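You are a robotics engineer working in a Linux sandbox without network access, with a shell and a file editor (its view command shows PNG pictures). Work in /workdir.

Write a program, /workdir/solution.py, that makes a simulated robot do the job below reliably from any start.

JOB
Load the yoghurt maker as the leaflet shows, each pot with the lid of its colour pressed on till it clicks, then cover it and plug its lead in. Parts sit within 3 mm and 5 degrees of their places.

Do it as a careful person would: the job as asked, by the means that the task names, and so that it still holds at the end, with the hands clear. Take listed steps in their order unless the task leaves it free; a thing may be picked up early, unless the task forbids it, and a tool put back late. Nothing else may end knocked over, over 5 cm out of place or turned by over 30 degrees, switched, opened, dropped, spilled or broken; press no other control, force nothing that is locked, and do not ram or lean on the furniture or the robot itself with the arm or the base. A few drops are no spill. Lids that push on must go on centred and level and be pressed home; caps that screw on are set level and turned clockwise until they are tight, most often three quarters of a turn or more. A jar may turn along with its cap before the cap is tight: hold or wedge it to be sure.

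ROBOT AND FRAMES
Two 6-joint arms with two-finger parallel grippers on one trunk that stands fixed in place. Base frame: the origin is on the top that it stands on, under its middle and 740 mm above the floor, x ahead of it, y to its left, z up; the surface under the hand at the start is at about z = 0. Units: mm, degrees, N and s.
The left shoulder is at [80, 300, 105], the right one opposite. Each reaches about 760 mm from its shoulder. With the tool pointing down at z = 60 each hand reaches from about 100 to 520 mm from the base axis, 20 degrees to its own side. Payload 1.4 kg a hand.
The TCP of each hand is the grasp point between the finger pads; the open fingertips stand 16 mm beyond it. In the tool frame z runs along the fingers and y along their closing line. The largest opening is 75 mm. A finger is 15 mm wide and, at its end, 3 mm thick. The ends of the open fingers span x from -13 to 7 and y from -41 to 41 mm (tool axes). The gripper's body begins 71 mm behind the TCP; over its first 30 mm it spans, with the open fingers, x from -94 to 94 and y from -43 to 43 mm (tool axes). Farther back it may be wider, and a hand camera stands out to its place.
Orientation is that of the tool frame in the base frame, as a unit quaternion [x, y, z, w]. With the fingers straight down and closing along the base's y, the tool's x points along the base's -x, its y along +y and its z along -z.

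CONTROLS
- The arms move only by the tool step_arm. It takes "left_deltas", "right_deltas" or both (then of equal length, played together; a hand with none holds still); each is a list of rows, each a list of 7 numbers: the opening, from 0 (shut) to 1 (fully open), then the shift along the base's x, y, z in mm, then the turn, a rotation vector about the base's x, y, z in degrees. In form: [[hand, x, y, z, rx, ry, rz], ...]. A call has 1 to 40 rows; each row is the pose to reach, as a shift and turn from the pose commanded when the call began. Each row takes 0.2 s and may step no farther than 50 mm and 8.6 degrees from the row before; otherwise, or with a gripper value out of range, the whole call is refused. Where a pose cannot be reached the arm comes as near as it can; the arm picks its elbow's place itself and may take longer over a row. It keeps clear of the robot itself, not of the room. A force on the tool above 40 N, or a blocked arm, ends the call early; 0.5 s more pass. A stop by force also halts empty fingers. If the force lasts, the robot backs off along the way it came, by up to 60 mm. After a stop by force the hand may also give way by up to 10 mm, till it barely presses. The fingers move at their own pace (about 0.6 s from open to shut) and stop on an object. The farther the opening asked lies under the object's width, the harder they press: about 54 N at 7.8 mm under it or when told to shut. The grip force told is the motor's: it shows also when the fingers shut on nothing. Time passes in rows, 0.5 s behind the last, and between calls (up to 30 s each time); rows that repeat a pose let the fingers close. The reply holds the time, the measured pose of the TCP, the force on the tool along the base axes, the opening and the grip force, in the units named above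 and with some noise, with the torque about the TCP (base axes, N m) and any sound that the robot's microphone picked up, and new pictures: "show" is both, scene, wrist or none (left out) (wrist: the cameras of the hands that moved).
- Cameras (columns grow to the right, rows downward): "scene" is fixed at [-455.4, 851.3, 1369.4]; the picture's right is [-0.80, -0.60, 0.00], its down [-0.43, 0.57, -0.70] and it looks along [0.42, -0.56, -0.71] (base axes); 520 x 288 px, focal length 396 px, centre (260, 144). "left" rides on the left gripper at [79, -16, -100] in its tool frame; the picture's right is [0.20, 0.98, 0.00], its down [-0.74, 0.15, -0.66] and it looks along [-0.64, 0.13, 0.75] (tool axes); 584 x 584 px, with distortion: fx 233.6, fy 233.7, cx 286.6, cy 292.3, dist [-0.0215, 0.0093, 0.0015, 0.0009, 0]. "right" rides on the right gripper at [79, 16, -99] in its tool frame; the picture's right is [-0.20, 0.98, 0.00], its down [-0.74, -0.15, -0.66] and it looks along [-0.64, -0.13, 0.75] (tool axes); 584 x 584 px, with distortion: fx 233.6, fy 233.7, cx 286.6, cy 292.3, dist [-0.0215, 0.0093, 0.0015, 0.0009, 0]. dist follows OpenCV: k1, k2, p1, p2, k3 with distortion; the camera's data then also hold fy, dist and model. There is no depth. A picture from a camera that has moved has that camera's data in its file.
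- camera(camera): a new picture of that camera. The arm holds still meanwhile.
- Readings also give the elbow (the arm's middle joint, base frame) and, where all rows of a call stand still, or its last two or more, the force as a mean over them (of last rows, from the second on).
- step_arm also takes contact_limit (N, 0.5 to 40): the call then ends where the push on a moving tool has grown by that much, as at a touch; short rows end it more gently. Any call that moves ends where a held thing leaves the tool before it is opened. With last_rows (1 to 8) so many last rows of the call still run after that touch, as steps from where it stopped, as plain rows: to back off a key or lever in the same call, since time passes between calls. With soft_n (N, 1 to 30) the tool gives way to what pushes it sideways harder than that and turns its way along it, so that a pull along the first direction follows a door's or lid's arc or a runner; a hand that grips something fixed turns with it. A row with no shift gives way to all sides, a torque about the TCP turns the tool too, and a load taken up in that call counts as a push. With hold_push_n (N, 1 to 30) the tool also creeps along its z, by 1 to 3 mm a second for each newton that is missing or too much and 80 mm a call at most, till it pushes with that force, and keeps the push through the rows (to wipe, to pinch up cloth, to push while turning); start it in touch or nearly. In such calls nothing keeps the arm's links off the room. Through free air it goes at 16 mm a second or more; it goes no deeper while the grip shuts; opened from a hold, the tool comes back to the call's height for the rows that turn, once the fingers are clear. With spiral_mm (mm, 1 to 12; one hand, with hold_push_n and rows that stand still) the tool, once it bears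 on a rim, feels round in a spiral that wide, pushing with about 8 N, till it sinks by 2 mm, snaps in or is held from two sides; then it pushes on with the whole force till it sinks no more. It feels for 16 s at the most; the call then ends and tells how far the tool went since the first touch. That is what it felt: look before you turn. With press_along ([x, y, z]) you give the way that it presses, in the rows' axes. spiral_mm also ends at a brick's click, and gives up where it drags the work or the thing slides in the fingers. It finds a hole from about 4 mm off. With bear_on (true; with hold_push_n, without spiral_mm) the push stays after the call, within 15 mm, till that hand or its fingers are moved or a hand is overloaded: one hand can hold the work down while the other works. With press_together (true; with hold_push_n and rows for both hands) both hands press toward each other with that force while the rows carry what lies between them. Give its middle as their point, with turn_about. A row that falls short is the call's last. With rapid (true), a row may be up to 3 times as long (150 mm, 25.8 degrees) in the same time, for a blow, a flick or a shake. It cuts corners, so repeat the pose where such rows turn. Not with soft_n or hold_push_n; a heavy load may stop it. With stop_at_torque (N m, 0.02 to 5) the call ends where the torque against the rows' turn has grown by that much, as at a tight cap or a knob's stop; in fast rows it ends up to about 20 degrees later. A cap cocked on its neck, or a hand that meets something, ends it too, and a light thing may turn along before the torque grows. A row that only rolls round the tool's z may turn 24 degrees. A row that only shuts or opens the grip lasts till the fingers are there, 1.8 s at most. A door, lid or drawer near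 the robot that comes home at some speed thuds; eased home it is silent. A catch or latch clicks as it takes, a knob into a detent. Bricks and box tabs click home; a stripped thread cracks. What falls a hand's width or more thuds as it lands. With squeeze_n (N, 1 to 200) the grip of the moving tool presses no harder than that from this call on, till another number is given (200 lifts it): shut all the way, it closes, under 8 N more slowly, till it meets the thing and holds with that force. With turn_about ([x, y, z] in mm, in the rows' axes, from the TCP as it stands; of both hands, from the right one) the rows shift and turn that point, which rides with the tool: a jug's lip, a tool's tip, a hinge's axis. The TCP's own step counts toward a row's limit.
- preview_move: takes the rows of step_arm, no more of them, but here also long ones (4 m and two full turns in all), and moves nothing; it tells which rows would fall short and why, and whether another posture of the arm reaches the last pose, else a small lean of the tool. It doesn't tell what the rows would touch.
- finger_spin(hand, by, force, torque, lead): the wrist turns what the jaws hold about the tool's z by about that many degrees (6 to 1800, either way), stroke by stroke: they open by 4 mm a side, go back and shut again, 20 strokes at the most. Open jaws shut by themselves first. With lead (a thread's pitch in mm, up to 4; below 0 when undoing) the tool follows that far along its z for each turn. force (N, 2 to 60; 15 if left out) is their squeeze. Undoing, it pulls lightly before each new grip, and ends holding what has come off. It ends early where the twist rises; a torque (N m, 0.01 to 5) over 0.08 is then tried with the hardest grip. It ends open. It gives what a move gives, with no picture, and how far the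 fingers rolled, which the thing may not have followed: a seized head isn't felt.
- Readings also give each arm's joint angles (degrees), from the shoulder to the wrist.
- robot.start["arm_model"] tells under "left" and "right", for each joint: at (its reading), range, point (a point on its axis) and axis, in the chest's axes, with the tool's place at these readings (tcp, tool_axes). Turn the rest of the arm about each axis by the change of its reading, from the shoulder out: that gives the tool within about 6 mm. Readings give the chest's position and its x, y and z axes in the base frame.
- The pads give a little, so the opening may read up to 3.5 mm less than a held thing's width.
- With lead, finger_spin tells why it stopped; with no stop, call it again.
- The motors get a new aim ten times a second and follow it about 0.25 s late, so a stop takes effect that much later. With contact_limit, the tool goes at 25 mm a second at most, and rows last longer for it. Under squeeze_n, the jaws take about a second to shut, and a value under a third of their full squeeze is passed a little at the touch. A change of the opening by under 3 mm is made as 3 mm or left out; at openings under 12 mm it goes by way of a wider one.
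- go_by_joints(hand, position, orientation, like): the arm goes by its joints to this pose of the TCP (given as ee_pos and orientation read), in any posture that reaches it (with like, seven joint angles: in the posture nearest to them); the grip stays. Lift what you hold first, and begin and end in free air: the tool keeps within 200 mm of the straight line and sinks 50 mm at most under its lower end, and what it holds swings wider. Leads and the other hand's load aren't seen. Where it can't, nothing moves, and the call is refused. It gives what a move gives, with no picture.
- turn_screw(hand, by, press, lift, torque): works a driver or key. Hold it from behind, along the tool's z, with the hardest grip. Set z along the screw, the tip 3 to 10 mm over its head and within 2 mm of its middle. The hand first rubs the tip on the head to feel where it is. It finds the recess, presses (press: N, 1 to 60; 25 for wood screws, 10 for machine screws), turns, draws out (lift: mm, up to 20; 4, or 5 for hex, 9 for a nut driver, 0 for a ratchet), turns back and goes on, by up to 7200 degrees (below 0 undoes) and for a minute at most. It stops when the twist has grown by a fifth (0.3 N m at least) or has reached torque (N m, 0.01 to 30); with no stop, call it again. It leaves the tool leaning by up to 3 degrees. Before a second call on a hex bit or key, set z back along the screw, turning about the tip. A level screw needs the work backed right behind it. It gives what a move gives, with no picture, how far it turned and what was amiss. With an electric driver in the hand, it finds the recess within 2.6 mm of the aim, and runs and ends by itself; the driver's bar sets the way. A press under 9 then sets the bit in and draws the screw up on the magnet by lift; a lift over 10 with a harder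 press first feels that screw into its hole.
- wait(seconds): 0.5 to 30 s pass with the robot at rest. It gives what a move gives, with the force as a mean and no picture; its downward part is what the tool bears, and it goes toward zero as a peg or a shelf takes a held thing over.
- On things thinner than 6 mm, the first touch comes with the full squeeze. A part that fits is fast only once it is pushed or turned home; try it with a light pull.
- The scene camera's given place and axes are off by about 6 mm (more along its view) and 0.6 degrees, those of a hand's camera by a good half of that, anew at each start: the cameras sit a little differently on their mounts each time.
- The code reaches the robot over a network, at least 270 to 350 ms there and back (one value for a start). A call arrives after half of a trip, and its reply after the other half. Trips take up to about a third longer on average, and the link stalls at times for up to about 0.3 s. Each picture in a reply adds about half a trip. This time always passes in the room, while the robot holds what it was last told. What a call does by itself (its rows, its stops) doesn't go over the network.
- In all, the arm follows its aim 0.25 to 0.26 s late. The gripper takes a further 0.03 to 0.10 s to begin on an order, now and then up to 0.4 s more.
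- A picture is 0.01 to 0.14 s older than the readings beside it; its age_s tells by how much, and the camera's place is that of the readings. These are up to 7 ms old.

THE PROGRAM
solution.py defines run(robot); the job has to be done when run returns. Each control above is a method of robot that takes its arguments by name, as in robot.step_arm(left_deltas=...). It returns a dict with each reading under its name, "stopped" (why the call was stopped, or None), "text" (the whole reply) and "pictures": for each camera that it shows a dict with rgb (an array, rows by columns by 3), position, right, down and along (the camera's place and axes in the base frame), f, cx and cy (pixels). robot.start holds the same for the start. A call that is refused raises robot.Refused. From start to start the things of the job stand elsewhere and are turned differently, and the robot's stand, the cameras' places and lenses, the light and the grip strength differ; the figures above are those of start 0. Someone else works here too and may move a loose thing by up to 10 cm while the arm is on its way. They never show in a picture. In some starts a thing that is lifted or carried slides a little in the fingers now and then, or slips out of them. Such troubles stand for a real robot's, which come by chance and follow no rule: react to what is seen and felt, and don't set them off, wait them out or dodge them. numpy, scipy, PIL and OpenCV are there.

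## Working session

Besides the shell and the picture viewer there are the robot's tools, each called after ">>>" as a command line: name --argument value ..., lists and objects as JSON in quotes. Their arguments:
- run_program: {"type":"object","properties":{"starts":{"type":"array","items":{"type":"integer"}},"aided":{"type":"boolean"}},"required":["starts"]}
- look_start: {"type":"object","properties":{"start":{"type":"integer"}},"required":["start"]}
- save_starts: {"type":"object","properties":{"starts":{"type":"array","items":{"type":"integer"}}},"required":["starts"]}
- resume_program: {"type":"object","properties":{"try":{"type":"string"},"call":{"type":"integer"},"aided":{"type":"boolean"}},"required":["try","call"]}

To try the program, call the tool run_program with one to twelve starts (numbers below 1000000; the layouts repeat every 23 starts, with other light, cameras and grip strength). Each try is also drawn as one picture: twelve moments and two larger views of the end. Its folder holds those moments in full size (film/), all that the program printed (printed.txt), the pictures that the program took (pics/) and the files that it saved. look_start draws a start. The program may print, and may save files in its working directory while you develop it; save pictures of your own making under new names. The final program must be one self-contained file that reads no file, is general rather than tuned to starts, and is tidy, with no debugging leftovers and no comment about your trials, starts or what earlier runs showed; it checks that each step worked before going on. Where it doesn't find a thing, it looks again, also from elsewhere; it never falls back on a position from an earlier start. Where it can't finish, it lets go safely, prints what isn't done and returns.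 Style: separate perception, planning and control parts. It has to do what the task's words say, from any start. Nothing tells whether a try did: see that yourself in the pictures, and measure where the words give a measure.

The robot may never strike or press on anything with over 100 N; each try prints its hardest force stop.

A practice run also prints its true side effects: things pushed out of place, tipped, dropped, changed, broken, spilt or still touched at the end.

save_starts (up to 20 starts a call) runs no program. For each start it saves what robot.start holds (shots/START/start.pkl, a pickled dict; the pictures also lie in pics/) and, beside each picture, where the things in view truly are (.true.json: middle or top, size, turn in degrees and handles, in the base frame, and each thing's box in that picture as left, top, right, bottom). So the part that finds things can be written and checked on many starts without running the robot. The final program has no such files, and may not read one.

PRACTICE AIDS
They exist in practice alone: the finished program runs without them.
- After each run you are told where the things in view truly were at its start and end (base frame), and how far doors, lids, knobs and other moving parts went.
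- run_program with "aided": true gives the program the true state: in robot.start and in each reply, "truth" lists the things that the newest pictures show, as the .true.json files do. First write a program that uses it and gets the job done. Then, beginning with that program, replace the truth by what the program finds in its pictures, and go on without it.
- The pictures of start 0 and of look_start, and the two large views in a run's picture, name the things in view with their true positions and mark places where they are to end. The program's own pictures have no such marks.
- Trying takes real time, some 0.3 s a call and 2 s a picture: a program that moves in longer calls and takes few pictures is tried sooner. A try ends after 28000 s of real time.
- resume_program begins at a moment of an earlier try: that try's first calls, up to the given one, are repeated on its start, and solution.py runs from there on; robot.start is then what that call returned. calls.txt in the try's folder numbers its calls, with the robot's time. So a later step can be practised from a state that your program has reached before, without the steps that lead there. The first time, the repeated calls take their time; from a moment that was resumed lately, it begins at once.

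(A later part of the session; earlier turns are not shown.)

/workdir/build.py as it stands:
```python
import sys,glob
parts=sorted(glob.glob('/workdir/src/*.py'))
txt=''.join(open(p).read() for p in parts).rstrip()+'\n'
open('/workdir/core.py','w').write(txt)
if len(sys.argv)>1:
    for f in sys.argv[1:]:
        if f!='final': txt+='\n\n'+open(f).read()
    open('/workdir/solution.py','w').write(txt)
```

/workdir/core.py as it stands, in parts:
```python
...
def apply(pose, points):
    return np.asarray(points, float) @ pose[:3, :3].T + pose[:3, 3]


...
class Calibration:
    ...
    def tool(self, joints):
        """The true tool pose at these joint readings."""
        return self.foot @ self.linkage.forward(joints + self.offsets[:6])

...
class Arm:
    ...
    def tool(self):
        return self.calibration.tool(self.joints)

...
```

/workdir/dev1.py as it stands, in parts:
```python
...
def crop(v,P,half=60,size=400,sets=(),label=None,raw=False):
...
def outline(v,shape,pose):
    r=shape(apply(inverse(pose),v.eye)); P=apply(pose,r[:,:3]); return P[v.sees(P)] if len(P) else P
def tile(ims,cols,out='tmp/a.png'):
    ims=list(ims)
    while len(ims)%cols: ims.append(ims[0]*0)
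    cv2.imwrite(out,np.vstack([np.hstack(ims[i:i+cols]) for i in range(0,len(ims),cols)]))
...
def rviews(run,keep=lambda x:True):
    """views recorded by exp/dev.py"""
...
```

>>> run_program --starts '[110,111,112,113,114,115,116,117,118,119]' --aided true

```text
start 110: the program ran to its end; ended at 1246 s after 662 calls; force stops 0; side effects: none; picture: runs/069_start110/film.png
truly, at the start (base frame, mm): yoghurt maker middle [352.0, -242.0, 26.0], turned -90.0 degrees; plain yoghurt pot middle [180.0, -417.0, 32.0], turned 25.0 degrees; damson yoghurt pot middle [176.0, -227.0, 32.0], turned -155.0 degrees; quince yoghurt pot middle [484.0, -478.0, 32.0], turned -117.0 degrees; damson yoghurt pot middle [333.0, -537.0, 32.0], turned 132.0 degrees; quince yoghurt pot middle [447.0, -573.0, 32.0], turned 124.0 degrees; damson yoghurt pot middle [547.0, -580.0, 32.0], turned 116.0 degrees; quince yoghurt pot middle [279.0, -443.0, 32.0], turned 132.0 degrees; clear cover middle [517.0, 82.0, 42.0], turned -89.0 degrees; white pot lid middle [290.0, 49.0, 8.0], turned -128.0 degrees; purple pot lid middle [97.0, 125.0, 8.0], turned -94.0 degrees; yellow pot lid middle [196.0, 126.0, 8.0], turned -168.0 degrees; purple pot lid middle [130.0, -2.0, 8.0], turned -59.0 degrees; yellow pot lid middle [294.0, -674.0, 8.0], turned -15.0 degrees; purple pot lid middle [530.0, -227.0, 8.0], turned -5.0 degrees; yellow pot lid middle [327.0, 172.0, 8.0], turned 41.0 degrees
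truly, at the end (base frame, mm): yoghurt maker middle [353.0, -243.0, 26.0], turned -90.0 degrees; plain yoghurt pot middle [355.0, -250.0, 56.0], turned 110.0 degrees; damson yoghurt pot middle [418.0, -214.0, 56.0], turned -139.0 degrees; quince yoghurt pot middle [355.0, -178.0, 56.0], turned -43.0 degrees; damson yoghurt pot middle [292.0, -214.0, 56.0], turned 179.0 degrees; quince yoghurt pot middle [292.0, -286.0, 56.0], turned 163.0 degrees; damson yoghurt pot middle [354.0, -322.0, 56.0], turned 144.0 degrees; quince yoghurt pot middle [419.0, -286.0, 56.0], turned 166.0 degrees; clear cover middle [356.0, -249.0, 86.0], turned -120.0 degrees; white pot lid middle [355.0, -250.0, 84.0], turned -175.0 degrees; purple pot lid middle [418.0, -214.0, 84.0], turned -174.0 degrees; yellow pot lid middle [355.0, -178.0, 84.0], turned 112.0 degrees; purple pot lid middle [292.0, -214.0, 84.0], turned -145.0 degrees; yellow pot lid middle [292.0, -286.0, 84.0], turned 47.0 degrees; purple pot lid middle [354.0, -322.0, 84.0], turned 26.0 degrees; yellow pot lid middle [419.0, -286.0, 84.0], turned -17.0 degrees
380 lid_pot ('purple', 4) the purple lid is no longer where it was
The maker is loaded, covered and plugged in.
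calls 662 time 1245.5 cpu 120

start 111: the program ran to its end; ended at 1518 s after 810 calls; force stops 0; side effects: none; picture: runs/069_start111/film.png
truly, at the start (base frame, mm): yoghurt maker middle [352.0, -292.0, 26.0], turned -90.0 degrees; plain yoghurt pot middle [115.0, -639.0, 32.0], turned 82.0 degrees; damson yoghurt pot middle [341.0, -743.0, 32.0], turned -9.0 degrees; quince yoghurt pot middle [540.0, -297.0, 32.0], turned 13.0 degrees; damson yoghurt pot middle [377.0, -535.0, 32.0], turned 34.0 degrees; quince yoghurt pot middle [212.0, -465.0, 32.0], turned -74.0 degrees; damson yoghurt pot middle [347.0, -651.0, 32.0], turned -56.0 degrees; quince yoghurt pot middle [460.0, -673.0, 32.0], turned 53.0 degrees; clear cover middle [513.0, 34.0, 42.0], turned -86.0 degrees; white pot lid middle [328.0, 58.0, 8.0], turned -88.0 degrees; purple pot lid middle [152.0, -221.0, 8.0], turned 34.0 degrees; yellow pot lid middle [344.0, -54.0, 8.0], turned 70.0 degrees; purple pot lid middle [163.0, 27.0, 8.0], turned 91.0 degrees; yellow pot lid middle [487.0, -567.0, 8.0], turned 35.0 degrees; purple pot lid middle [234.0, 187.0, 8.0], turned 73.0 degrees; yellow pot lid middle [335.0, 226.0, 8.0], turned -52.0 degrees
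truly, at the end (base frame, mm): yoghurt maker middle [353.0, -293.0, 26.0], turned -90.0 degrees; plain yoghurt pot middle [355.0, -301.0, 56.0], turned 163.0 degrees; damson yoghurt pot middle [417.0, -266.0, 56.0], turned 54.0 degrees; quince yoghurt pot middle [294.0, -337.0, 56.0], turned 19.0 degrees; damson yoghurt pot middle [292.0, -266.0, 56.0], turned 79.0 degrees; quince yoghurt pot middle [355.0, -230.0, 56.0], turned -29.0 degrees; damson yoghurt pot middle [355.0, -372.0, 56.0], turned -65.0 degrees; quince yoghurt pot middle [418.0, -337.0, 56.0], turned 91.0 degrees; clear cover middle [356.0, -301.0, 86.0], turned -122.0 degrees; white pot lid middle [355.0, -301.0, 84.0], turned -143.0 degrees; purple pot lid middle [417.0, -266.0, 84.0], turned 36.0 degrees; yellow pot lid middle [355.0, -230.0, 84.0], turned 28.0 degrees; purple pot lid middle [292.0, -266.0, 84.0], turned 27.0 degrees; yellow pot lid middle [294.0, -337.0, 84.0], turned 72.0 degrees; purple pot lid middle [355.0, -372.0, 84.0], turned 4.0 degrees; yellow pot lid middle [418.0, -337.0, 84.0], turned -120.0 degrees
549 put_cover_on () the right arm was stopped
760 plug_in () the plug does not click in
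The maker is loaded, covered and plugged in.
calls 810 time 1517.9 cpu 112

start 112: the program ran to its end; ended at 1247 s after 668 calls; force stops 0; side effects: none; picture: runs/069_start112/film.png
truly, at the start (base frame, mm): yoghurt maker middle [352.0, -242.0, 26.0], turned -90.0 degrees; plain yoghurt pot middle [527.0, -242.0, 32.0], turned 90.0 degrees; damson yoghurt pot middle [305.0, -453.0, 32.0], turned -131.0 degrees; quince yoghurt pot middle [504.0, -412.0, 32.0], turned 99.0 degrees; damson yoghurt pot middle [526.0, -564.0, 32.0], turned 165.0 degrees; quince yoghurt pot middle [129.0, -422.0, 32.0], turned 177.0 degrees; damson yoghurt pot middle [332.0, -601.0, 32.0], turned 86.0 degrees; quince yoghurt pot middle [420.0, -467.0, 32.0], turned 126.0 degrees; clear cover middle [501.0, 59.0, 42.0], turned -89.0 degrees; white pot lid middle [164.0, -116.0, 8.0], turned 55.0 degrees; purple pot lid middle [268.0, 239.0, 8.0], turned 48.0 degrees; yellow pot lid middle [211.0, 14.0, 8.0], turned -95.0 degrees; purple pot lid middle [317.0, 153.0, 8.0], turned 177.0 degrees; yellow pot lid middle [179.0, -557.0, 8.0], turned 131.0 degrees; purple pot lid middle [327.0, 52.0, 8.0], turned -62.0 degrees; yellow pot lid middle [443.0, 273.0, 8.0], turned 57.0 degrees
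truly, at the end (base frame, mm): yoghurt maker middle [353.0, -243.0, 26.0], turned -90.0 degrees; plain yoghurt pot middle [354.0, -250.0, 56.0], turned 92.0 degrees; damson yoghurt pot middle [292.0, -215.0, 56.0], turned -96.0 degrees; quince yoghurt pot middle [292.0, -286.0, 56.0], turned 116.0 degrees; damson yoghurt pot middle [417.0, -214.0, 56.0], turned -153.0 degrees; quince yoghurt pot middle [417.0, -286.0, 56.0], turned -168.0 degrees; damson yoghurt pot middle [354.0, -322.0, 56.0], turned 129.0 degrees; quince yoghurt pot middle [354.0, -179.0, 56.0], turned 158.0 degrees; clear cover middle [356.0, -250.0, 86.0], turned -118.0 degrees; white pot lid middle [354.0, -250.0, 84.0], turned 5.0 degrees; purple pot lid middle [417.0, -214.0, 84.0], turned -22.0 degrees; yellow pot lid middle [292.0, -286.0, 84.0], turned -155.0 degrees; purple pot lid middle [354.0, -322.0, 84.0], turned 114.0 degrees; yellow pot lid middle [354.0, -179.0, 84.0], turned -159.0 degrees; purple pot lid middle [292.0, -215.0, 84.0], turned -110.0 degrees; yellow pot lid middle [417.0, -286.0, 84.0], turned -69.0 degrees
The maker is loaded, covered and plugged in.
calls 668 time 1246.7 cpu 121

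start 113: the program ran to its end; ended at 1529 s after 855 calls; force stops 0; side effects: none; picture: runs/069_start113/film.png
truly, at the start (base frame, mm): yoghurt maker middle [467.0, 180.0, 26.0], turned -135.0 degrees; plain yoghurt pot middle [53.0, 83.0, 32.0], turned -61.0 degrees; damson yoghurt pot middle [271.0, -87.0, 32.0], turned -143.0 degrees; quince yoghurt pot middle [285.0, 92.0, 32.0], turned -144.0 degrees; damson yoghurt pot middle [433.0, -77.0, 32.0], turned 6.0 degrees; quince yoghurt pot middle [236.0, 235.0, 32.0], turned -4.0 degrees; damson yoghurt pot middle [358.0, -12.0, 32.0], turned -144.0 degrees; quince yoghurt pot middle [169.0, -11.0, 32.0], turned -74.0 degrees; clear cover middle [813.0, 287.0, 42.0], turned -133.0 degrees; white pot lid middle [593.0, 423.0, 8.0], turned -141.0 degrees; purple pot lid middle [698.0, 405.0, 8.0], turned -66.0 degrees; yellow pot lid middle [504.0, 452.0, 8.0], turned 144.0 degrees; purple pot lid middle [370.0, 408.0, 8.0], turned 143.0 degrees; yellow pot lid middle [142.0, -139.0, 8.0], turned -126.0 degrees; purple pot lid middle [426.0, 554.0, 8.0], turned -51.0 degrees; yellow pot lid middle [756.0, 509.0, 8.0], turned -95.0 degrees
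truly, at the end (base frame, mm): yoghurt maker middle [466.0, 167.0, 26.0], turned -107.0 degrees; plain yoghurt pot middle [467.0, 158.0, 56.0], turned 42.0 degrees; damson yoghurt pot middle [417.0, 212.0, 56.0], turned -94.0 degrees; quince yoghurt pot middle [396.0, 143.0, 56.0], turned -126.0 degrees; damson yoghurt pot middle [536.0, 175.0, 56.0], turned 35.0 degrees; quince yoghurt pot middle [516.0, 106.0, 56.0], turned -38.0 degrees; quince yoghurt pot middle [488.0, 227.0, 56.0], turned -28.0 degrees; clear cover middle [467.0, 160.0, 86.0], turned -153.0 degrees; white pot lid middle [467.0, 158.0, 84.0], turned -174.0 degrees; purple pot lid middle [536.0, 175.0, 84.0], turned -151.0 degrees; yellow pot lid middle [396.0, 143.0, 84.0], turned 100.0 degrees; purple pot lid middle [417.0, 212.0, 84.0], turned 111.0 degrees; yellow pot lid middle [488.0, 227.0, 84.0], turned -72.0 degrees; purple pot lid middle [444.0, 91.0, 84.0], turned -99.0 degrees; yellow pot lid middle [516.0, 106.0, 84.0], turned -70.0 degrees; lead plug middle [511.0, 300.0, 23.0], turned 163.0 degrees
The maker is loaded, covered and plugged in.
calls 855 time 1528.5 cpu 109

start 114: the program ran to its end; ended at 1482 s after 798 calls; force stops 0; side effects: none; picture: runs/069_start114/film.png
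truly, at the start (base frame, mm): yoghurt maker middle [396.0, 110.0, 26.0], turned -135.0 degrees; plain yoghurt pot middle [99.0, 116.0, 32.0], turned -107.0 degrees; damson yoghurt pot middle [125.0, 3.0, 32.0], turned 4.0 degrees; quince yoghurt pot middle [550.0, -5.0, 32.0], turned 27.0 degrees; damson yoghurt pot middle [314.0, -100.0, 32.0], turned 68.0 degrees; quince yoghurt pot middle [210.0, -165.0, 32.0], turned -110.0 degrees; damson yoghurt pot middle [37.0, -121.0, 32.0], turned 5.0 degrees; quince yoghurt pot middle [447.0, -88.0, 32.0], turned 33.0 degrees; clear cover middle [773.0, 248.0, 42.0], turned -135.0 degrees; white pot lid middle [751.0, 480.0, 8.0], turned -71.0 degrees; yellow pot lid middle [432.0, 377.0, 8.0], turned -48.0 degrees; purple pot lid middle [212.0, 208.0, 8.0], turned 0.0 degrees; yellow pot lid middle [195.0, 51.0, 8.0], turned -46.0 degrees; purple pot lid middle [574.0, 319.0, 8.0], turned -130.0 degrees; yellow pot lid middle [524.0, 493.0, 8.0], turned -155.0 degrees; lead plug middle [464.0, 285.0, 8.0], turned 45.0 degrees
truly, at the end (base frame, mm): yoghurt maker middle [396.0, 100.0, 26.0], turned -129.0 degrees; plain yoghurt pot middle [394.0, 92.0, 56.0], turned -76.0 degrees; damson yoghurt pot middle [367.0, 160.0, 56.0], turned 42.0 degrees; quince yoghurt pot middle [419.0, 25.0, 56.0], turned 6.0 degrees; damson yoghurt pot middle [348.0, 38.0, 56.0], turned 83.0 degrees; quince yoghurt pot middle [438.0, 148.0, 56.0], turned -74.0 degrees; damson yoghurt pot middle [465.0, 81.0, 56.0], turned 161.0 degrees; quince yoghurt pot middle [322.0, 105.0, 56.0], turned 26.0 degrees; clear cover middle [395.0, 93.0, 86.0], turned -164.0 degrees; white pot lid middle [394.0, 92.0, 84.0], turned -117.0 degrees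; purple pot lid middle [465.0, 81.0, 84.0], turned -65.0 degrees; yellow pot lid middle [322.0, 105.0, 84.0], turned -96.0 degrees; purple pot lid middle [367.0, 160.0, 84.0], turned -39.0 degrees; yellow pot lid middle [438.0, 148.0, 84.0], turned -20.0 degrees; purple pot lid middle [348.0, 38.0, 84.0], turned -174.0 degrees; yellow pot lid middle [419.0, 25.0, 84.0], turned 145.0 degrees
The maker is loaded, covered and plugged in.
calls 798 time 1482.2 cpu 113

start 115: the program ran to its end; ended at 1363 s after 716 calls; force stops 0; side effects: none; picture: runs/069_start115/film.png
truly, at the start (base frame, mm): yoghurt maker middle [265.0, -302.0, 26.0], turned -8.0 degrees; plain yoghurt pot middle [523.0, -390.0, 32.0], turned -179.0 degrees; damson yoghurt pot middle [516.0, -531.0, 32.0], turned 77.0 degrees; quince yoghurt pot middle [536.0, -301.0, 32.0], turned -174.0 degrees; damson yoghurt pot middle [256.0, -509.0, 32.0], turned -35.0 degrees; quince yoghurt pot middle [398.0, -483.0, 32.0], turned -178.0 degrees; damson yoghurt pot middle [325.0, -618.0, 32.0], turned -151.0 degrees; quince yoghurt pot middle [450.0, -658.0, 32.0], turned 9.0 degrees; clear cover middle [532.0, 22.0, 42.0], turned -87.0 degrees; white pot lid middle [115.0, -119.0, 8.0], turned 88.0 degrees; purple pot lid middle [136.0, 213.0, 8.0], turned 157.0 degrees; yellow pot lid middle [340.0, -21.0, 8.0], turned 10.0 degrees; purple pot lid middle [272.0, 75.0, 8.0], turned 78.0 degrees; yellow pot lid middle [157.0, -634.0, 8.0], turned 173.0 degrees; purple pot lid middle [459.0, -210.0, 8.0], turned -87.0 degrees; yellow pot lid middle [350.0, 219.0, 8.0], turned -57.0 degrees
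truly, at the end (base frame, mm): yoghurt maker middle [295.0, -294.0, 26.0], turned -96.0 degrees; plain yoghurt pot middle [296.0, -303.0, 56.0], turned -168.0 degrees; damson yoghurt pot middle [362.0, -274.0, 56.0], turned 109.0 degrees; quince yoghurt pot middle [230.0, -331.0, 56.0], turned 130.0 degrees; damson yoghurt pot middle [238.0, -260.0, 56.0], turned 10.0 degrees; quince yoghurt pot middle [304.0, -231.0, 56.0], turned -148.0 degrees; damson yoghurt pot middle [288.0, -374.0, 56.0], turned -149.0 degrees; quince yoghurt pot middle [356.0, -345.0, 56.0], turned 42.0 degrees; clear cover middle [298.0, -301.0, 86.0], turned -123.0 degrees; white pot lid middle [296.0, -303.0, 84.0], turned 29.0 degrees; purple pot lid middle [362.0, -274.0, 84.0], turned 28.0 degrees; yellow pot lid middle [230.0, -331.0, 84.0], turned -46.0 degrees; purple pot lid middle [238.0, -260.0, 84.0], turned 14.0 degrees; yellow pot lid middle [304.0, -231.0, 84.0], turned -112.0 degrees; purple pot lid middle [288.0, -374.0, 84.0], turned -148.0 degrees; yellow pot lid middle [356.0, -345.0, 84.0], turned -128.0 degrees
The maker is loaded, covered and plugged in.
calls 716 time 1362.8 cpu 152

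start 116: the program ran to its end; ended at 1170 s after 641 calls; force stops 0; side effects: none; picture: runs/069_start116/film.png
truly, at the start (base frame, mm): yoghurt maker middle [352.0, -292.0, 26.0], turned -90.0 degrees; plain yoghurt pot middle [429.0, -564.0, 32.0], turned 51.0 degrees; damson yoghurt pot middle [263.0, -489.0, 32.0], turned 25.0 degrees; quince yoghurt pot middle [430.0, -472.0, 32.0], turned -16.0 degrees; damson yoghurt pot middle [538.0, -400.0, 32.0], turned -42.0 degrees; quince yoghurt pot middle [140.0, -585.0, 32.0], turned 128.0 degrees; damson yoghurt pot middle [405.0, -678.0, 32.0], turned -62.0 degrees; quince yoghurt pot middle [534.0, -484.0, 32.0], turned 98.0 degrees; clear cover middle [544.0, 38.0, 42.0], turned -92.0 degrees; white pot lid middle [363.0, 59.0, 8.0], turned -93.0 degrees; purple pot lid middle [136.0, 169.0, 8.0], turned -114.0 degrees; yellow pot lid middle [143.0, -206.0, 8.0], turned 25.0 degrees; purple pot lid middle [150.0, -69.0, 8.0], turned -96.0 degrees; yellow pot lid middle [234.0, -595.0, 8.0], turned 26.0 degrees; purple pot lid middle [293.0, -50.0, 8.0], turned -109.0 degrees; yellow pot lid middle [314.0, 162.0, 8.0], turned 149.0 degrees
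truly, at the end (base frame, mm): yoghurt maker middle [353.0, -293.0, 26.0], turned -90.0 degrees; plain yoghurt pot middle [355.0, -300.0, 56.0], turned 86.0 degrees; damson yoghurt pot middle [292.0, -264.0, 56.0], turned 77.0 degrees; quince yoghurt pot middle [293.0, -336.0, 56.0], turned 15.0 degrees; damson yoghurt pot middle [355.0, -371.0, 56.0], turned -87.0 degrees; quince yoghurt pot middle [355.0, -229.0, 56.0], turned -159.0 degrees; damson yoghurt pot middle [417.0, -264.0, 56.0], turned -9.0 degrees; clear cover middle [356.0, -300.0, 86.0], turned -128.0 degrees; white pot lid middle [355.0, -300.0, 84.0], turned -143.0 degrees; purple pot lid middle [417.0, -264.0, 84.0], turned 140.0 degrees; yellow pot lid middle [417.0, -336.0, 84.0], turned 7.0 degrees; purple pot lid middle [355.0, -371.0, 84.0], turned 151.0 degrees; yellow pot lid middle [355.0, -229.0, 84.0], turned 83.0 degrees; purple pot lid middle [292.0, -264.0, 84.0], turned -147.0 degrees; yellow pot lid middle [293.0, -336.0, 84.0], turned 94.0 degrees; lead plug middle [355.0, -152.0, 23.0], turned -180.0 degrees
The maker is loaded, covered and plugged in.
calls 641 time 1169.3 cpu 129

start 117: the program ran to its end; ended at 733 s after 279 calls; force stops 0; side effects: none; picture: runs/069_start117/film.png
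truly, at the start (base frame, mm): yoghurt maker middle [352.0, -292.0, 26.0], turned -90.0 degrees; plain yoghurt pot middle [289.0, -722.0, 32.0], turned 35.0 degrees; damson yoghurt pot middle [379.0, -562.0, 32.0], turned -171.0 degrees; quince yoghurt pot middle [393.0, -472.0, 32.0], turned -119.0 degrees; damson yoghurt pot middle [160.0, -436.0, 32.0], turned 119.0 degrees; quince yoghurt pot middle [497.0, -508.0, 32.0], turned 169.0 degrees; damson yoghurt pot middle [229.0, -526.0, 32.0], turned -74.0 degrees; quince yoghurt pot middle [534.0, -366.0, 32.0], turned 148.0 degrees; clear cover middle [544.0, 50.0, 42.0], turned -88.0 degrees; white pot lid middle [350.0, 33.0, 8.0], turned 13.0 degrees; purple pot lid middle [178.0, 181.0, 8.0], turned 167.0 degrees; yellow pot lid middle [45.0, -100.0, 8.0], turned -76.0 degrees; purple pot lid middle [197.0, 60.0, 8.0], turned -171.0 degrees; yellow pot lid middle [530.0, -627.0, 8.0], turned 41.0 degrees; purple pot lid middle [384.0, -57.0, 8.0], turned -96.0 degrees; yellow pot lid middle [342.0, 253.0, 8.0], turned -140.0 degrees
truly, at the end (base frame, mm): yoghurt maker middle [353.0, -292.0, 26.0], turned -90.0 degrees; plain yoghurt pot middle [355.0, -299.0, 56.0], turned 97.0 degrees; damson yoghurt pot middle [357.0, -561.0, 27.0], turned -108.0 degrees; quince yoghurt pot middle [395.0, -471.0, 32.0], turned -116.0 degrees; damson yoghurt pot middle [354.0, -372.0, 56.0], turned 162.0 degrees; quince yoghurt pot middle [497.0, -508.0, 32.0], turned 169.0 degrees; damson yoghurt pot middle [292.0, -264.0, 56.0], turned -31.0 degrees; quince yoghurt pot middle [534.0, -366.0, 32.0], turned 148.0 degrees; clear cover middle [544.0, 50.0, 42.0], turned -88.0 degrees; white pot lid middle [350.0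, 33.0, 8.0], turned 13.0 degrees; purple pot lid middle [178.0, 181.0, 8.0], turned 167.0 degrees; yellow pot lid middle [45.0, -100.0, 8.0], turned -76.0 degrees; yellow pot lid middle [530.0, -627.0, 8.0], turned 41.0 degrees; purple pot lid middle [384.0, -57.0, 8.0], turned -96.0 degrees; lead plug middle [277.0, -120.0, 8.0], turned 90.0 degrees
121 load_pot ('purple', 4) the right arm was stopped
180 load_pot ('purple', 6) no purple pot is to be found within reach
204 load_pot ('purple', 6) no purple pot is to be found within reach
228 load_pot ('purple', 6) no purple pot is to be found within reach
252 load_pot ('purple', 6) no purple pot is to be found within reach
276 load_pot ('purple', 6) no purple pot is to be found within reach
Could not put a purple pot in well 6: no purple pot is to be found within reach.
Not done: put a purple pot in well 6; put a yellow pot in well 1; put a yellow pot in well 3; put a yellow pot in well 5; press a white lid on the pot in well 0; press a purple lid on the pot in well 2; press a purple lid on the pot in well 4; press a purple lid on the pot in well 6; press a yellow lid on the pot in well 1; press a yellow lid on the pot in well 3; press a yellow lid on the pot in well 5; put the cover on; plug the lead in.
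calls 279 time 732.3 cpu 96

start 118: the program ran to its end; ended at 1282 s after 684 calls; force stops 0; side effects: none; picture: runs/069_start118/film.png
truly, at the start (base frame, mm): yoghurt maker middle [352.0, -292.0, 26.0], turned -90.0 degrees; plain yoghurt pot middle [268.0, -570.0, 32.0], turned -29.0 degrees; damson yoghurt pot middle [162.0, -516.0, 32.0], turned -13.0 degrees; quince yoghurt pot middle [168.0, -254.0, 32.0], turned 81.0 degrees; damson yoghurt pot middle [366.0, -696.0, 32.0], turned -35.0 degrees; quince yoghurt pot middle [369.0, -478.0, 32.0], turned 169.0 degrees; damson yoghurt pot middle [514.0, -545.0, 32.0], turned 32.0 degrees; quince yoghurt pot middle [534.0, -308.0, 32.0], turned -168.0 degrees; clear cover middle [514.0, 60.0, 42.0], turned -89.0 degrees; white pot lid middle [309.0, 71.0, 8.0], turned -92.0 degrees; purple pot lid middle [240.0, 245.0, 8.0], turned -107.0 degrees; yellow pot lid middle [115.0, -67.0, 8.0], turned -110.0 degrees; purple pot lid middle [189.0, 29.0, 8.0], turned -19.0 degrees; yellow pot lid middle [624.0, -633.0, 8.0], turned -169.0 degrees; purple pot lid middle [333.0, -2.0, 8.0], turned -92.0 degrees; yellow pot lid middle [385.0, 216.0, 8.0], turned -100.0 degrees
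truly, at the end (base frame, mm): yoghurt maker middle [353.0, -293.0, 26.0], turned -90.0 degrees; damson yoghurt pot middle [292.0, -264.0, 56.0], turned 60.0 degrees; damson yoghurt pot middle [355.0, -372.0, 56.0], turned -41.0 degrees; quince yoghurt pot middle [354.0, -229.0, 56.0], turned -162.0 degrees; damson yoghurt pot middle [418.0, -264.0, 56.0], turned 66.0 degrees; quince yoghurt pot middle [294.0, -336.0, 56.0], turned -168.0 degrees; clear cover middle [356.0, -300.0, 86.0], turned -128.0 degrees; white pot lid middle [355.0, -300.0, 84.0], turned -148.0 degrees; purple pot lid middle [418.0, -264.0, 84.0], turned -172.0 degrees; yellow pot lid middle [354.0, -229.0, 84.0], turned 171.0 degrees; purple pot lid middle [292.0, -264.0, 84.0], turned -78.0 degrees; yellow pot lid middle [418.0, -336.0, 84.0], turned -145.0 degrees; purple pot lid middle [355.0, -372.0, 84.0], turned 177.0 degrees; yellow pot lid middle [294.0, -336.0, 84.0], turned -122.0 degrees
228 load_pot ('yellow', 3) the yellow pot is no longer where it was
The maker is loaded, covered and plugged in.
calls 684 time 1281.6 cpu 119

start 119: the program ran to its end; ended at 1226 s after 664 calls; force stops 0; side effects: none; picture: runs/069_start119/film.png
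truly, at the start (base frame, mm): yoghurt maker middle [352.0, -292.0, 26.0], turned -90.0 degrees; plain yoghurt pot middle [170.0, -315.0, 32.0], turned 54.0 degrees; damson yoghurt pot middle [165.0, -687.0, 32.0], turned 104.0 degrees; quince yoghurt pot middle [252.0, -481.0, 32.0], turned -87.0 degrees; damson yoghurt pot middle [509.0, -620.0, 32.0], turned -8.0 degrees; quince yoghurt pot middle [137.0, -503.0, 32.0], turned 89.0 degrees; damson yoghurt pot middle [555.0, -540.0, 32.0], turned -72.0 degrees; quince yoghurt pot middle [471.0, -469.0, 32.0], turned -76.0 degrees; clear cover middle [556.0, 63.0, 42.0], turned -94.0 degrees; white pot lid middle [355.0, 71.0, 8.0], turned -74.0 degrees; purple pot lid middle [168.0, -33.0, 8.0], turned 158.0 degrees; yellow pot lid middle [274.0, -55.0, 8.0], turned -116.0 degrees; purple pot lid middle [149.0, -127.0, 8.0], turned -153.0 degrees; yellow pot lid middle [361.0, -688.0, 8.0], turned 153.0 degrees; purple pot lid middle [328.0, 227.0, 8.0], turned -125.0 degrees; yellow pot lid middle [142.0, 118.0, 8.0], turned -148.0 degrees
truly, at the end (base frame, mm): yoghurt maker middle [353.0, -293.0, 26.0], turned -90.0 degrees; damson yoghurt pot middle [292.0, -265.0, 56.0], turned -172.0 degrees; damson yoghurt pot middle [354.0, -372.0, 56.0], turned 29.0 degrees; quince yoghurt pot middle [292.0, -336.0, 56.0], turned -48.0 degrees; clear cover middle [356.0, -301.0, 86.0], turned -132.0 degrees; purple pot lid middle [292.0, -265.0, 84.0], turned 98.0 degrees; purple pot lid middle [354.0, -372.0, 84.0], turned 114.0 degrees; yellow pot lid middle [416.0, -336.0, 84.0], turned -160.0 degrees; yellow pot lid middle [293.0, -336.0, 84.0], turned 138.0 degrees
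283 load_pot ('yellow', 5) the yellow pot has slipped out of the fingers
The maker is loaded, covered and plugged in.
calls 664 time 1226.1 cpu 121
```

```bash
cd /workdir; W=200 ./trc 069_start117 104 160 | head -50; echo; W=170 ./trc 069_start111 540 600 | grep -vE "drift|bear"
```

```text
104 237s  confirm purple pot True [ 370.4 -568.    -0.1] 0.79/56 ([ 379., -562.,    0.]), 0)
104 237s plan 1 fit right purple pot [ 370.4 -568.    -0.1] t10/0 [ 345.5 -376.    26.4] 1.68
107 242s  drift 0.58
107 242s  confirm purple pot True [ 370.9 -567.6    0.9] 0.82/59 ([ 379., -562.,    0.]), 0)
116 254s  sink -0.17 off [-0.2  0.3] F [-0.1  0.2  1.1]
120 260s  drift 0.51
120 260s  load [-0.1  0.1 38.4] pitch 10.31 lean 0.31 [ 371.  -568.2   58.7] 0.92/49 0.92/49 w 53.3 ([ 380., -564.,   56.]), 0)
121 264s ! heard: thud | stopped in row 14 (right hand): the held thing left the tool; the commanded pose is now the measured one
121 264s TROUBLE load_pot the right arm was stopped
123 267s plan 1 fit right purple pot [ 151.9 -441.7    0. ] t10/-30 [ 345.5 -376.    26.4] 2.35
125 273s  confirm purple pot True [ 151.4 -441.4   -0.7] 0.73/51 ([ 160., -436.,    0.]), 0)
125 273s plan 1 fit right purple pot [ 151.4 -441.4   -0.7] t10/-30 [ 345.5 -376.    26.4] 2.35
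128 278s  confirm purple pot True [ 151.1 -441.7   -0.1] 0.83/58 ([ 160., -436.,    0.]), 0)
137 290s  sink -0.69 off [-0.3  0.7] F [-0.2  0.4  0.2]
141 296s  load [ 0.1  0.1 42.4] pitch 9.47 lean 0.41 [ 152.  -442.1   55.5] 0.36/19 0.98/54 w 53.0 ([ 160., -437.,   54.]), 2)
143 303s  load [ 0.1 -0.  42.4] pitch 9.38 lean 0.34 [ 346.  -377.1  117.7] 0.91/51 0.91/51 w 53.0 ([ 354., -374.,  117.]), 1)
143 303s  maker True [ 346.3 -303.6    3.2] 90.04 0.63/138 n2 ([ 357.2, -301.5,    0. ]), 90.0)
145 307s  drift 0.54
145 307s  load [ 0.  -0.  42.6] pitch 9.05 lean 0.25 [ 344.8 -375.3   67.7] 0.93/52 0.93/52 w 53.0 ([ 353., -372.,   66.]), 1)
145 307s  maker True [ 346.2 -303.2    2.8] 89.74 0.68/142 n2 ([ 357.2, -301.5,    0. ]), 90.0)
147 309s  load [-0.   0.  42.6] pitch 9.12 lean 0.07 [ 346.2 -375.5   58. ] 0.93/51 0.93/51 w 53.0 ([ 354., -372.,   57.]), 1)
147 309s  maker True [ 347.  -303.3    2.5] 89.73 0.71/144 n2 ([ 357.2, -301.5,    0. ]), 90.0)
155 320s  sink -1.69 off [-0.5  0. ] F [1.6 0.  8. ]
159 327s  drift 0.55
159 327s  admit True 0.70/51 [-0.1 -1.  -2.1] ([ 354., -372.,   24.]), 0)
159 327s STEP 5 load_pot ('purple', 6) cpu49
159 327s plan 0
159 327s lookout [ 437.  -304.3    2.5]

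544 1020s  sink -1.78 off [ 0.4 -0.6] F [4.2 3.7 1.1]
548 1026s  load [-0.3 -0.1 74.1] pitch 29.05 lean 0.17 [497.6  22.6  49.8] 1.00/26 1.00/26 w 31.2 ([498.,  23.,  45.]), 1)
549 1028s ! stopped in row 7 (right hand): the held thing left the tool; the commanded pose is now the measured one
549 1028s TROUBLE put_cover_on the right arm was stopped
551 1031s plan 1
551 1031s lookout [470.1   3.9   0. ]
555 1051s  confirm cover True [473.9   2.8   1.7] 0.86/44 ([468.,   5.,   0.]), 0)
555 1051s plan 1 fit right cover [473.9   2.8   1.7] t20/0 [ 358.8 -301.4   43.4] 1.59
558 1071s  confirm cover True [468.9   2.5   2.5] 0.88/38 ([468.,   5.,   0.]), 0)
558 1071s plan 1 fit right cover [468.9   2.5   2.5] t20/0 [ 358.8 -301.4   43.4] 1.38
562 1077s  confirm cover True [468.3   4.7   3.7] 0.91/39 ([468.,   5.,   0.]), 0)
571 1089s  sink -1.32 off [-0.1  0. ] F [3.5 2.8 1.6]
575 1096s  load [ 1.5 -0.1 78.1] pitch 20.66 lean 0.84 [456.4  -4.   48.2] 1.00/27 1.00/27 w 31.2 ([457.,  -2.,  45.]), 1)
577 1105s  load [ 1.4 -0.1 78.2] pitch 20.52 lean 1.12 [ 353.7 -303.1  141.5] 1.00/27 1.00/27 w 31.2 ([ 354., -302.,  140.]), 1)
577 1105s  maker True [ 358.4 -301.3   -2.3] 89.84 0.70/204 n2 ([ 357.2, -302.5,    0. ]), 90.0)
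579 1109s  load [ 1.4 -0.1 78.2] pitch 20.49 lean 0.98 [ 353.3 -302.2  111. ] 1.00/27 1.00/27 w 31.2 ([ 353., -302.,  110.]), 1)
579 1109s  maker True [ 358.5 -300.7   -1.5] 89.94 0.70/204 n2 ([ 357.2, -302.5,    0. ]), 90.0)
581 1112s  load [ 1.4 -0.1 78.2] pitch 20.44 lean 0.38 [ 358.  -301.1  100.6] 1.00/27 1.00/27 w 31.2 ([ 357., -301.,   99.]), 0)
581 1112s  maker True [ 358.6 -300.4   -1.4] 90.0 0.68/192 n2 ([ 357.2, -302.5,    0. ]), 90.0)
592 1126s  sink 2.33 off [-0.8  0.2] F [-1.6 -0.1  6.2]
```

View /workdir/runs/069_start117/film.png

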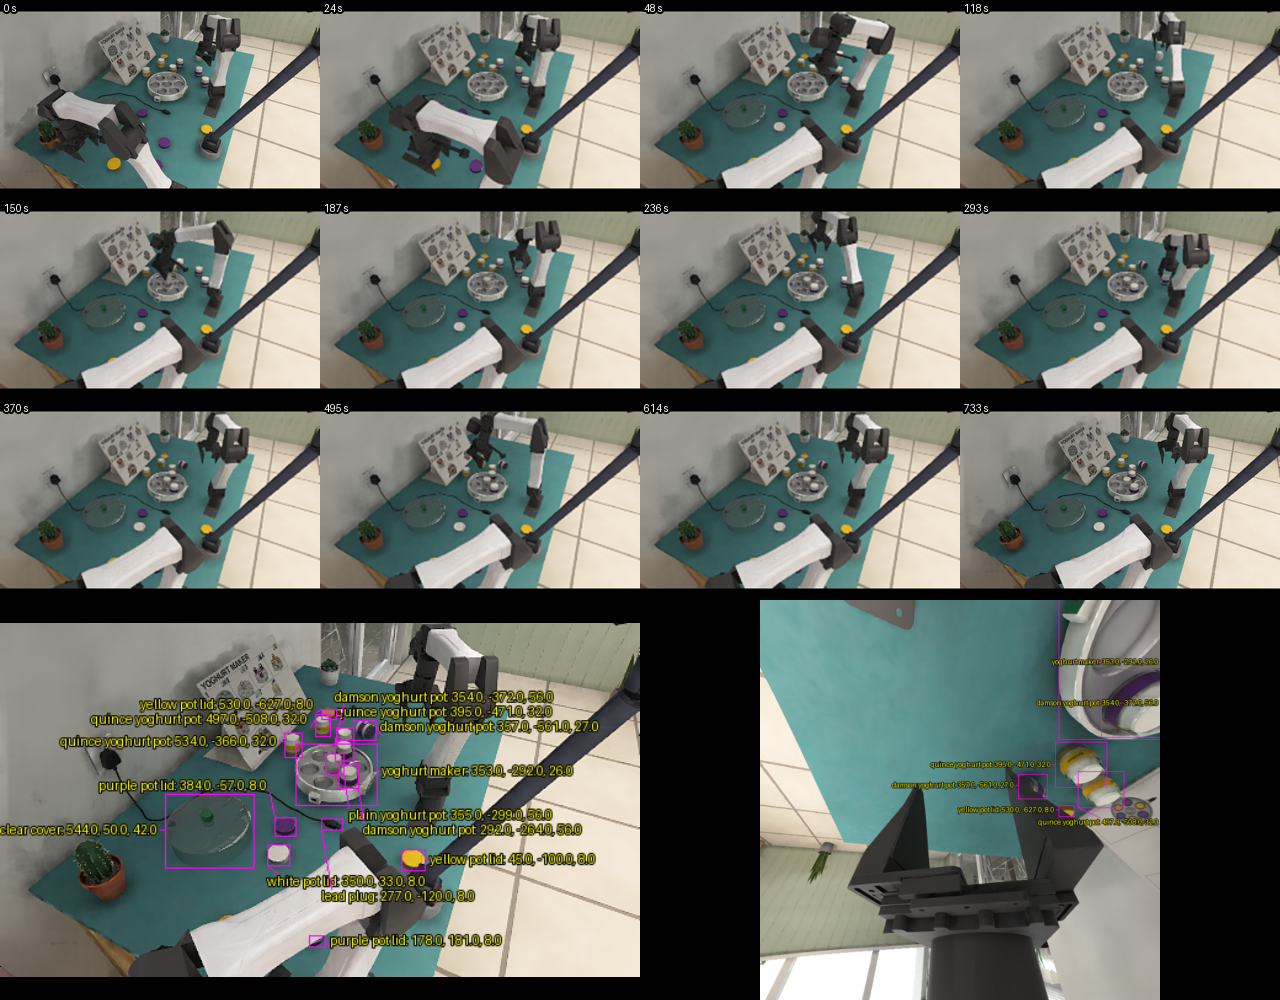

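```bash
cd /workdir && for f in runs/0{4[6-9],5,6}*/trace.txt; do r=$(basename $(dirname $f)); grep -q "^0 0s STEP 0" $f || continue; awk -v r=$r '/STEP/{s=$5" "$6$7} / load \[/{l=$0; n++} / sink /{k=$1} /held thing left|slipped out/{print r,s,$1,$2,"since sink",$1-k, ($0~/thud/?"thud":""), (match($0,/row [0-9]+/)?substr($0,RSTART,RLENGTH):"")}' $f; done; ls -d runs/0{4[6-9],5,6}*/ | wc -l;  grep -l "^0 0s STEP 0" runs/0{4[6-9],5,6}*/trace.txt | wc -l
```

```text
052_start52 load_pot ('yellow',1) 264 512s since sink 4  
052_start52 lid_pot ('purple',4) 472 900s since sink 5 thud row 6
052_start54 load_pot ('white',0) 108 240s since sink 3  row 4
056_start50 load_pot ('yellow',5) 281 525s since sink 3  row 4
056_start55 load_pot ('white',0) 43 130s since sink 3  row 4
056_start55 put_cover_on ()cpu171 715 1425s since sink 2  row 4
056_start56 lid_pot ('yellow',1) 481 928s since sink 5 thud row 9
056_start57 load_pot ('purple',6) 159 330s since sink 3  row 4
056_start57 lid_pot ('purple',6) 492 950s since sink 5 thud row 10
068_start100 load_pot ('yellow',3) 300 565s since sink 3  row 4
068_start107 load_pot ('yellow',3) 241 465s since sink 3  row 4
068_start107 lid_pot ('yellow',5) 548 1135s since sink 6 thud row 30
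069_start111 put_cover_on ()cpu102 549 1028s since sink 5  row 7
069_start117 load_pot ('purple',4) 121 264s since sink 5 thud row 14
069_start119 load_pot ('yellow',5) 283 526s since sink 4  
58
38
```

```bash
cd /workdir && W=150 ./trc 069_start111 600 810 | grep -vE "drift| maker " | sed -E 's/^([0-9]+) [0-9]+s/\1/; s/ False//' | awk 'NR<45 || NR>150'
```

```text
600   bear 0 [-1.1  0.1  2.8  0.1  0.  -0.2] [-1.3 -0.5 -1.9]
604  admit True 0.81/35 [-1.2 -0.2  2.3] ([ 356., -299.,   44.]), 0)
604 STEP 17 plug_in () cpu107
606  confirm plug True [ 277.4 -120.     1.8] 0.90/46 None
608  confirm plug True [ 278.2 -119.7   -0.2] 0.92/45 None
614  sink -0.0 off [0.5 0.3] F [-0.1  0.3  1.3]
618  load [-0.1 -0.1  9.5] pitch 0.09 lean 0.2 [ 278.8 -120.6   39.1] 0.84/16 0.84/16 w 19.0 None
620  load [ 0.8 -0.4  8.4] pitch 0.05 lean 1.74 [ 358.3 -116.1   42.5] 0.71/12 0.71/12 w 19.0 None
620  socket True [ 356.6 -168.5   -1.4] 0.78/32 0.77/44
623  load [ 0.5 -0.5  7.7] pitch 0.03 lean 2.15 [ 356.  -131.7   28.3] 0.69/11 0.81/13 w 19.0 None
623  socket True [ 357.8 -169.1   -1.4] 0.82/41 0.82/41
629  sink 0.09 off [0.  0.4] F [ 0.6 -0.2  0.2]
630   bear 1 [ 0.5 12.5 -0.7 -0.2  0.3 -0.1] [-1.2 -0.3  0.4]
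631   bear 3 [-0.6  9.2 -1.5 -0.8  0.5 -0.3] [ 0.   2.9 -0.7]
632   bear 6 [ 0.1  7.3 -2.8 -0.2  0.4 -0.6] [ 0.6  7.3 -0.2]
633   bear 6 [ 0.1  6.4 -3.7  0.   0.5 -0.5] [ 0.4  7.7 -0.3]
634   bear 6 [ 0.1  6.2 -2.4  0.2  0.5 -0.5] [-0.2  8.5  3.2]
635   bear 6 [ 0.   6.1 -1.2  0.2  0.4 -0.5] [-0.6  9.   5.1]
636   bear 6 [-0.2  5.9  0.1  0.3  0.5 -0.5] [-0.2  8.3  7.9]
637   bear 9 [-0.2  5.  -0.7  0.4  0.4 -0.7] [-1.2  9.9  7.2]
638   bear 12 [ 0.   4.  -1.1  0.5  0.4 -1.1] [-2.2 13.2  7. ]
639   bear 15 [ 0.1  3.1 -1.4  0.9  0.4 -1.5] [-0.4 19.   8.8]
640   bear 18 [ 0.2  2.2 -2.   0.9  0.5 -1.9] [-4.  19.4  9.8]
641   bear 21 [-1.3 -0.4 -3.5  1.   1.  -2.5] [-2.1 24.4  9.5]
642   bear 24 [-1.7 -1.3 -4.1  1.4  0.9 -2.9] [-1.9 29.  16.5]
643   bear 27 [-1.5 -2.4 -4.9  2.   1.  -3.4] [-2.9 30.6 16.2]
644   bear 30 [-1.9 -3.4 -5.9  2.2  1.  -3.9] [ 0.4 34.6 14.8]
645   bear 15 [-0.8  2.1 -5.8  3.4  1.3 -2.2] [-1.5 13.4  3.4]
646   bear 30 [-2.5 -2.2 -6.7  1.7  2.  -2.1] [ 1.6 29.7 12.9]
647   bear 15 [-0.4  0.5 -3.6  1.7  1.  -1.3] [-1.4 17.5  3.1]
648   bear 30 [-2.6 -3.6 -5.7  2.   1.9 -1.8] [ 1.1 28.1 14.6]
649   bear 15 [-1.3  1.7 -5.5  3.4  1.1 -3.2] [-1.7 14.6  4.6]
650   bear 30 [-2.9 -2.9 -6.7  1.6  1.9 -2.3] [-1.  30.9 12.8]
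651   bear 15 [ 1.4  1.4 -5.5  2.4  1.   0.2] [-4.1 15.4 -1.8]
652   bear 30 [-0.7 -2.8 -6.4  1.3  1.7 -1.8] [-3.5 26.8 10.7]
653   bear 0 [-0.4  5.3 -4.4  2.3  0.7 -0.7] [-0.5  2.7 -2. ]
654   bear 4 [ 2.2 15.4 -2.3  2.5 -0.4  0.6] [-1.2 -1.5 -0.3]
655   bear 8 [ 6.7 37.3 -2.9  5.2 -1.1  1.7] [ 0.1 -0.1  0.8]
656   bear 0 [ 3.5 40.1 -1.4  0.8 -0.2  0.7] [-0.9 -1.6  0.3]
658  load [ 0.6 -0.5  7.1] pitch 0.02 lean 2.24 [ 361.4 -120.7   39.3] 0.75/12 0.75/12 w 19.0 None
658  socket True [ 356.6 -169.9   -1.4] 0.76/31 0.76/31
661  load [ 0.5 -0.5  6.8] pitch 0.0 lean 2.25 [ 359.6 -132.3   32.1] 0.88/14 0.88/14 w 19.0 None
661  socket True [ 357.3 -169.3   -1.5] 0.81/30 0.78/29
665  sink 0.54 off [-0.   0.2] F [ 0.2 -0.2  0.9]
```

```bash
cd /workdir && W=150 ./trc 069_start111 660 810 | grep -vE "drift| maker |socket T" | sed -E 's/^([0-9]+) [0-9]+s/\1/; s/ False//; s/ +/ /g' | grep -E "load|bear (6|12|21|24|27|30|33|0) |TROUBLE|snap|admit|sink" | awk '{k=$2 $3} k!=p{if(l)print l} {l=$0;p=k} END{print l}'; cat exp/pl.py
```

```text
661 load [ 0.5 -0.5 6.8] pitch 0.0 lean 2.25 [ 359.6 -132.3 32.1] 0.88/14 0.88/14 w 19.0 None
665 sink 0.54 off [-0. 0.2] F [ 0.2 -0.2 0.9]
671 bear 6 [-1.5 5.5 -0.6 0.1 0.8 -0.6] [-1.5 8.4 9. ]
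673 bear 12 [-1.6 3.7 -1.9 0.4 1. -1.3] [-2.9 13.1 6.7]
676 bear 21 [-2.7 -0.6 -4.4 1.3 1.4 -2.4] [-4. 23.5 11. ]
677 bear 24 [-3.9 -1.6 -5.1 1.5 1.6 -2.8] [-1.2 27.7 16.1]
681 bear 0 [ 3.3 44.3 -2.1 1.2 -0.2 0.9] [-1. -0.8 -0.8]
686 load [ 0.2 -0.5 6.3] pitch 0.02 lean 2.51 [ 355.2 -132.9 31.9] 0.88/14 0.88/14 w 19.0 None
690 sink -0.73 off [-0.2 0.1] F [-0.2 -0.3 0.1]
698 bear 6 [ 0.8 7.2 1.2 0.1 -0.1 -0.3] [1.1 7. 8.4]
700 bear 12 [ 1. 5.3 0.1 0.6 -0.1 -0.8] [-3.3 13.3 7.3]
703 bear 21 [-0.2 1.6 -3. 1.3 0.5 -1.9] [-3.6 22.3 11.7]
704 bear 24 [-0.6 0.5 -4.7 1.6 0.6 -2.2] [-0.6 28.1 16.6]
708 bear 0 [ 3.1 42. -0.5 1.3 -0.6 0.8] [-1.1 -0.4 1.4]
713 load [ 0.4 -0.5 5.1] pitch 0.04 lean 2.29 [ 362.1 -133. 32.3] 0.79/11 0.79/11 w 19.0 None
717 sink 0.37 off [ 0.1 -0.2] F [-1.9 -0.4 1.2]
723 bear 6 [ 0.3 7.9 -0.8 0.5 0.1 -0.3] [-0.2 7.6 7.3]
725 bear 12 [ 0.8 6.2 -0.5 0.8 0.1 -0.7] [-1.1 14.4 9.9]
728 bear 21 [-0.4 2.6 -4.5 1.3 0.5 -1.6] [-0.9 22.7 10.5]
729 bear 24 [-0.6 1.7 -5.5 1.8 0.7 -1.9] [-1.1 28. 12.5]
733 bear 0 [ 5.3 46.4 -1.1 1.4 -0.7 0.9] [-1.5 -1.9 -0.3]
739 load [ 0.2 -0.5 4.5] pitch 0.02 lean 2.43 [ 352.6 -133.5 30.7] 0.79/11 0.79/11 w 19.0 None
744 sink 0.14 off [ 0.2 -0.3] F [-0.1 -0.1 0.9]
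750 bear 6 [-0.1 7.1 -0.2 0.2 -0. -0.5] [-0.4 8.1 6.5]
752 bear 12 [-0.2 5.4 -0.8 0.8 0.1 -1.3] [-1.4 13.6 7.2]
755 bear 21 [-1.6 2.2 -3.1 1.2 0.8 -2.7] [-2.1 19.6 12.7]
756 bear 24 [-1.7 1.1 -3.7 1.5 0.7 -3.1] [-0.4 26.3 14.4]
760 bear 0 [ 2.8 44.7 -0.6 1.4 -0.5 0.6] [-1.8 -1.4 0.6]
760 TROUBLE plug_in the plug does not click in
763 load [ 0. -0.5 4.3] pitch 0.03 lean 0.56 [ 277.8 -122.9 37.4] 0.71/10 0.71/10 w 19.0 None
767 sink 5.61 off [-1.6 -0.7] F [-0.4 -2. 13.1]
781 sink -1.03 off [-0.7 -0.8] F [ 0.2 -0.1 0.2]
790 load [ 1.1 -0.4 8.7] pitch 0.11 lean 1.98 [ 357.5 -132.2 27.9] 0.88/15 0.88/15 w 19.0 None
795 sink 0.2 off [ 0.1 -0.5] F [0.6 0.5 0.5]
799 bear 6 [ 0.3 2.7 -1.9 -0.2 0.4 -0.6] [0.2 8.4 3.2]
801 bear 12 [ 0. -0. -2. 0.5 0.1 -1.2] [-2.2 13.7 5.4]
803 ! heard: snap
804 bear 0 [ 0.6 -1.8 -2.5 1.1 -0. -1.1] [-1.2 2.1 1.5] True
808 admit True 0.76/37 [-0.5 1.6 2. ] None
def ptruth(a=None):

    o=REC.camera(camera='scene'); t={x['name']:x for x in o.get('truth') or []}
    if 'lead plug' not in t and a:
        o=REC.camera(camera=a.name); t.update({x['name']:x for x in o.get('truth') or []})
    m=t.get('yoghurt maker'); p=t.get('lead plug')
    if not(m and p): return 'unseen'
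    M=standing(np.array(m['centre'])*[1,1,0],m['yaw']+180)@shift(-9.5,-4.2,0)
    return f"TRUE {apply(inverse(M),p['centre'])} yaw {wrap(p['yaw']-m['yaw']-270)} tilt {p['tilt']} ft {p['foot_top_z']} M {M[:2,3]}"
def pb(arm,goal,way,F,lead,seated):
    arm.bear(goal,way,F,lead); del TR[-1]
    R=JOB.scene.maker.pose[:3,:3]; d=difference(seated,arm.tool)
    T(f'  F{F}',d[:3]@R,d[3:]@R,'f',arm.force@R,arm.snapped,ptruth(arm))
```

```bash
cd /workdir && cat > tmp/g5.py <<'EOF'
from dev1 import *
R=rviews('069_start111',lambda x:x['load'] and x['load']['kind']=='plug' and x['n'] in (618,620,623,661,739,763,790))
ims=[]
for n,v in R.items():
    ld=v.load if hasattr(v,'load') else None
    P=v.tool@ld.pose
    ims.append(crop(v,apply(P,[0,0,8]),75,330,[(outline(v,partial(held_edges,ld),P),(0,0,255))],n))
tile(ims,4)
EOF
./py tmp/g5.py; sed -n 60,70p dev1.py | cut -c1-220
```

```text
        if not keep(x): continue
        v=View(dict(x['pic'],rgb=cv2.imread(byn[k])[...,::-1].copy()),x['mount'],x['tool'],x['opening']); v.n=x['n']; v.bys=[x['by']]; v.truth=x['truth']; v.arm=x['arm']
        S=Scene(); S.maker=x['maker'] and Thing(**x['maker']); S.fitted=[Thing(**t) for t in x['fitted']]; S.loose=[Thing(**t) for t in x['loose']]; v.scene=S; v.load=x['load'] and Thing(**x['load']); out[v.n]=v
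    return out
def judged(v,shape,pose):
    """(good points, bad points) of a shape's visible edges"""
    r=shape(apply(inverse(pose),v.eye)); r=r[v.sees(apply(pose,r[:,:3]))]; P=apply(pose,r[:,:3]); px=v.project(P)
    al=v.project(apply(pose,r[:,:3]+.1*r[:,3:6]))-px; n=al[:,::-1]*[-1,1]/np.linalg.norm(al,axis=1)[:,None]
    o,c=v.find_edges(px,n,r[:,6:],2); g=(c>.03)&(abs(o)<.8); return [(P[g],(0,255,0)),(P[~g],(0,0,255))]
class FakeArm:
    def __init__(s,n,st):
```

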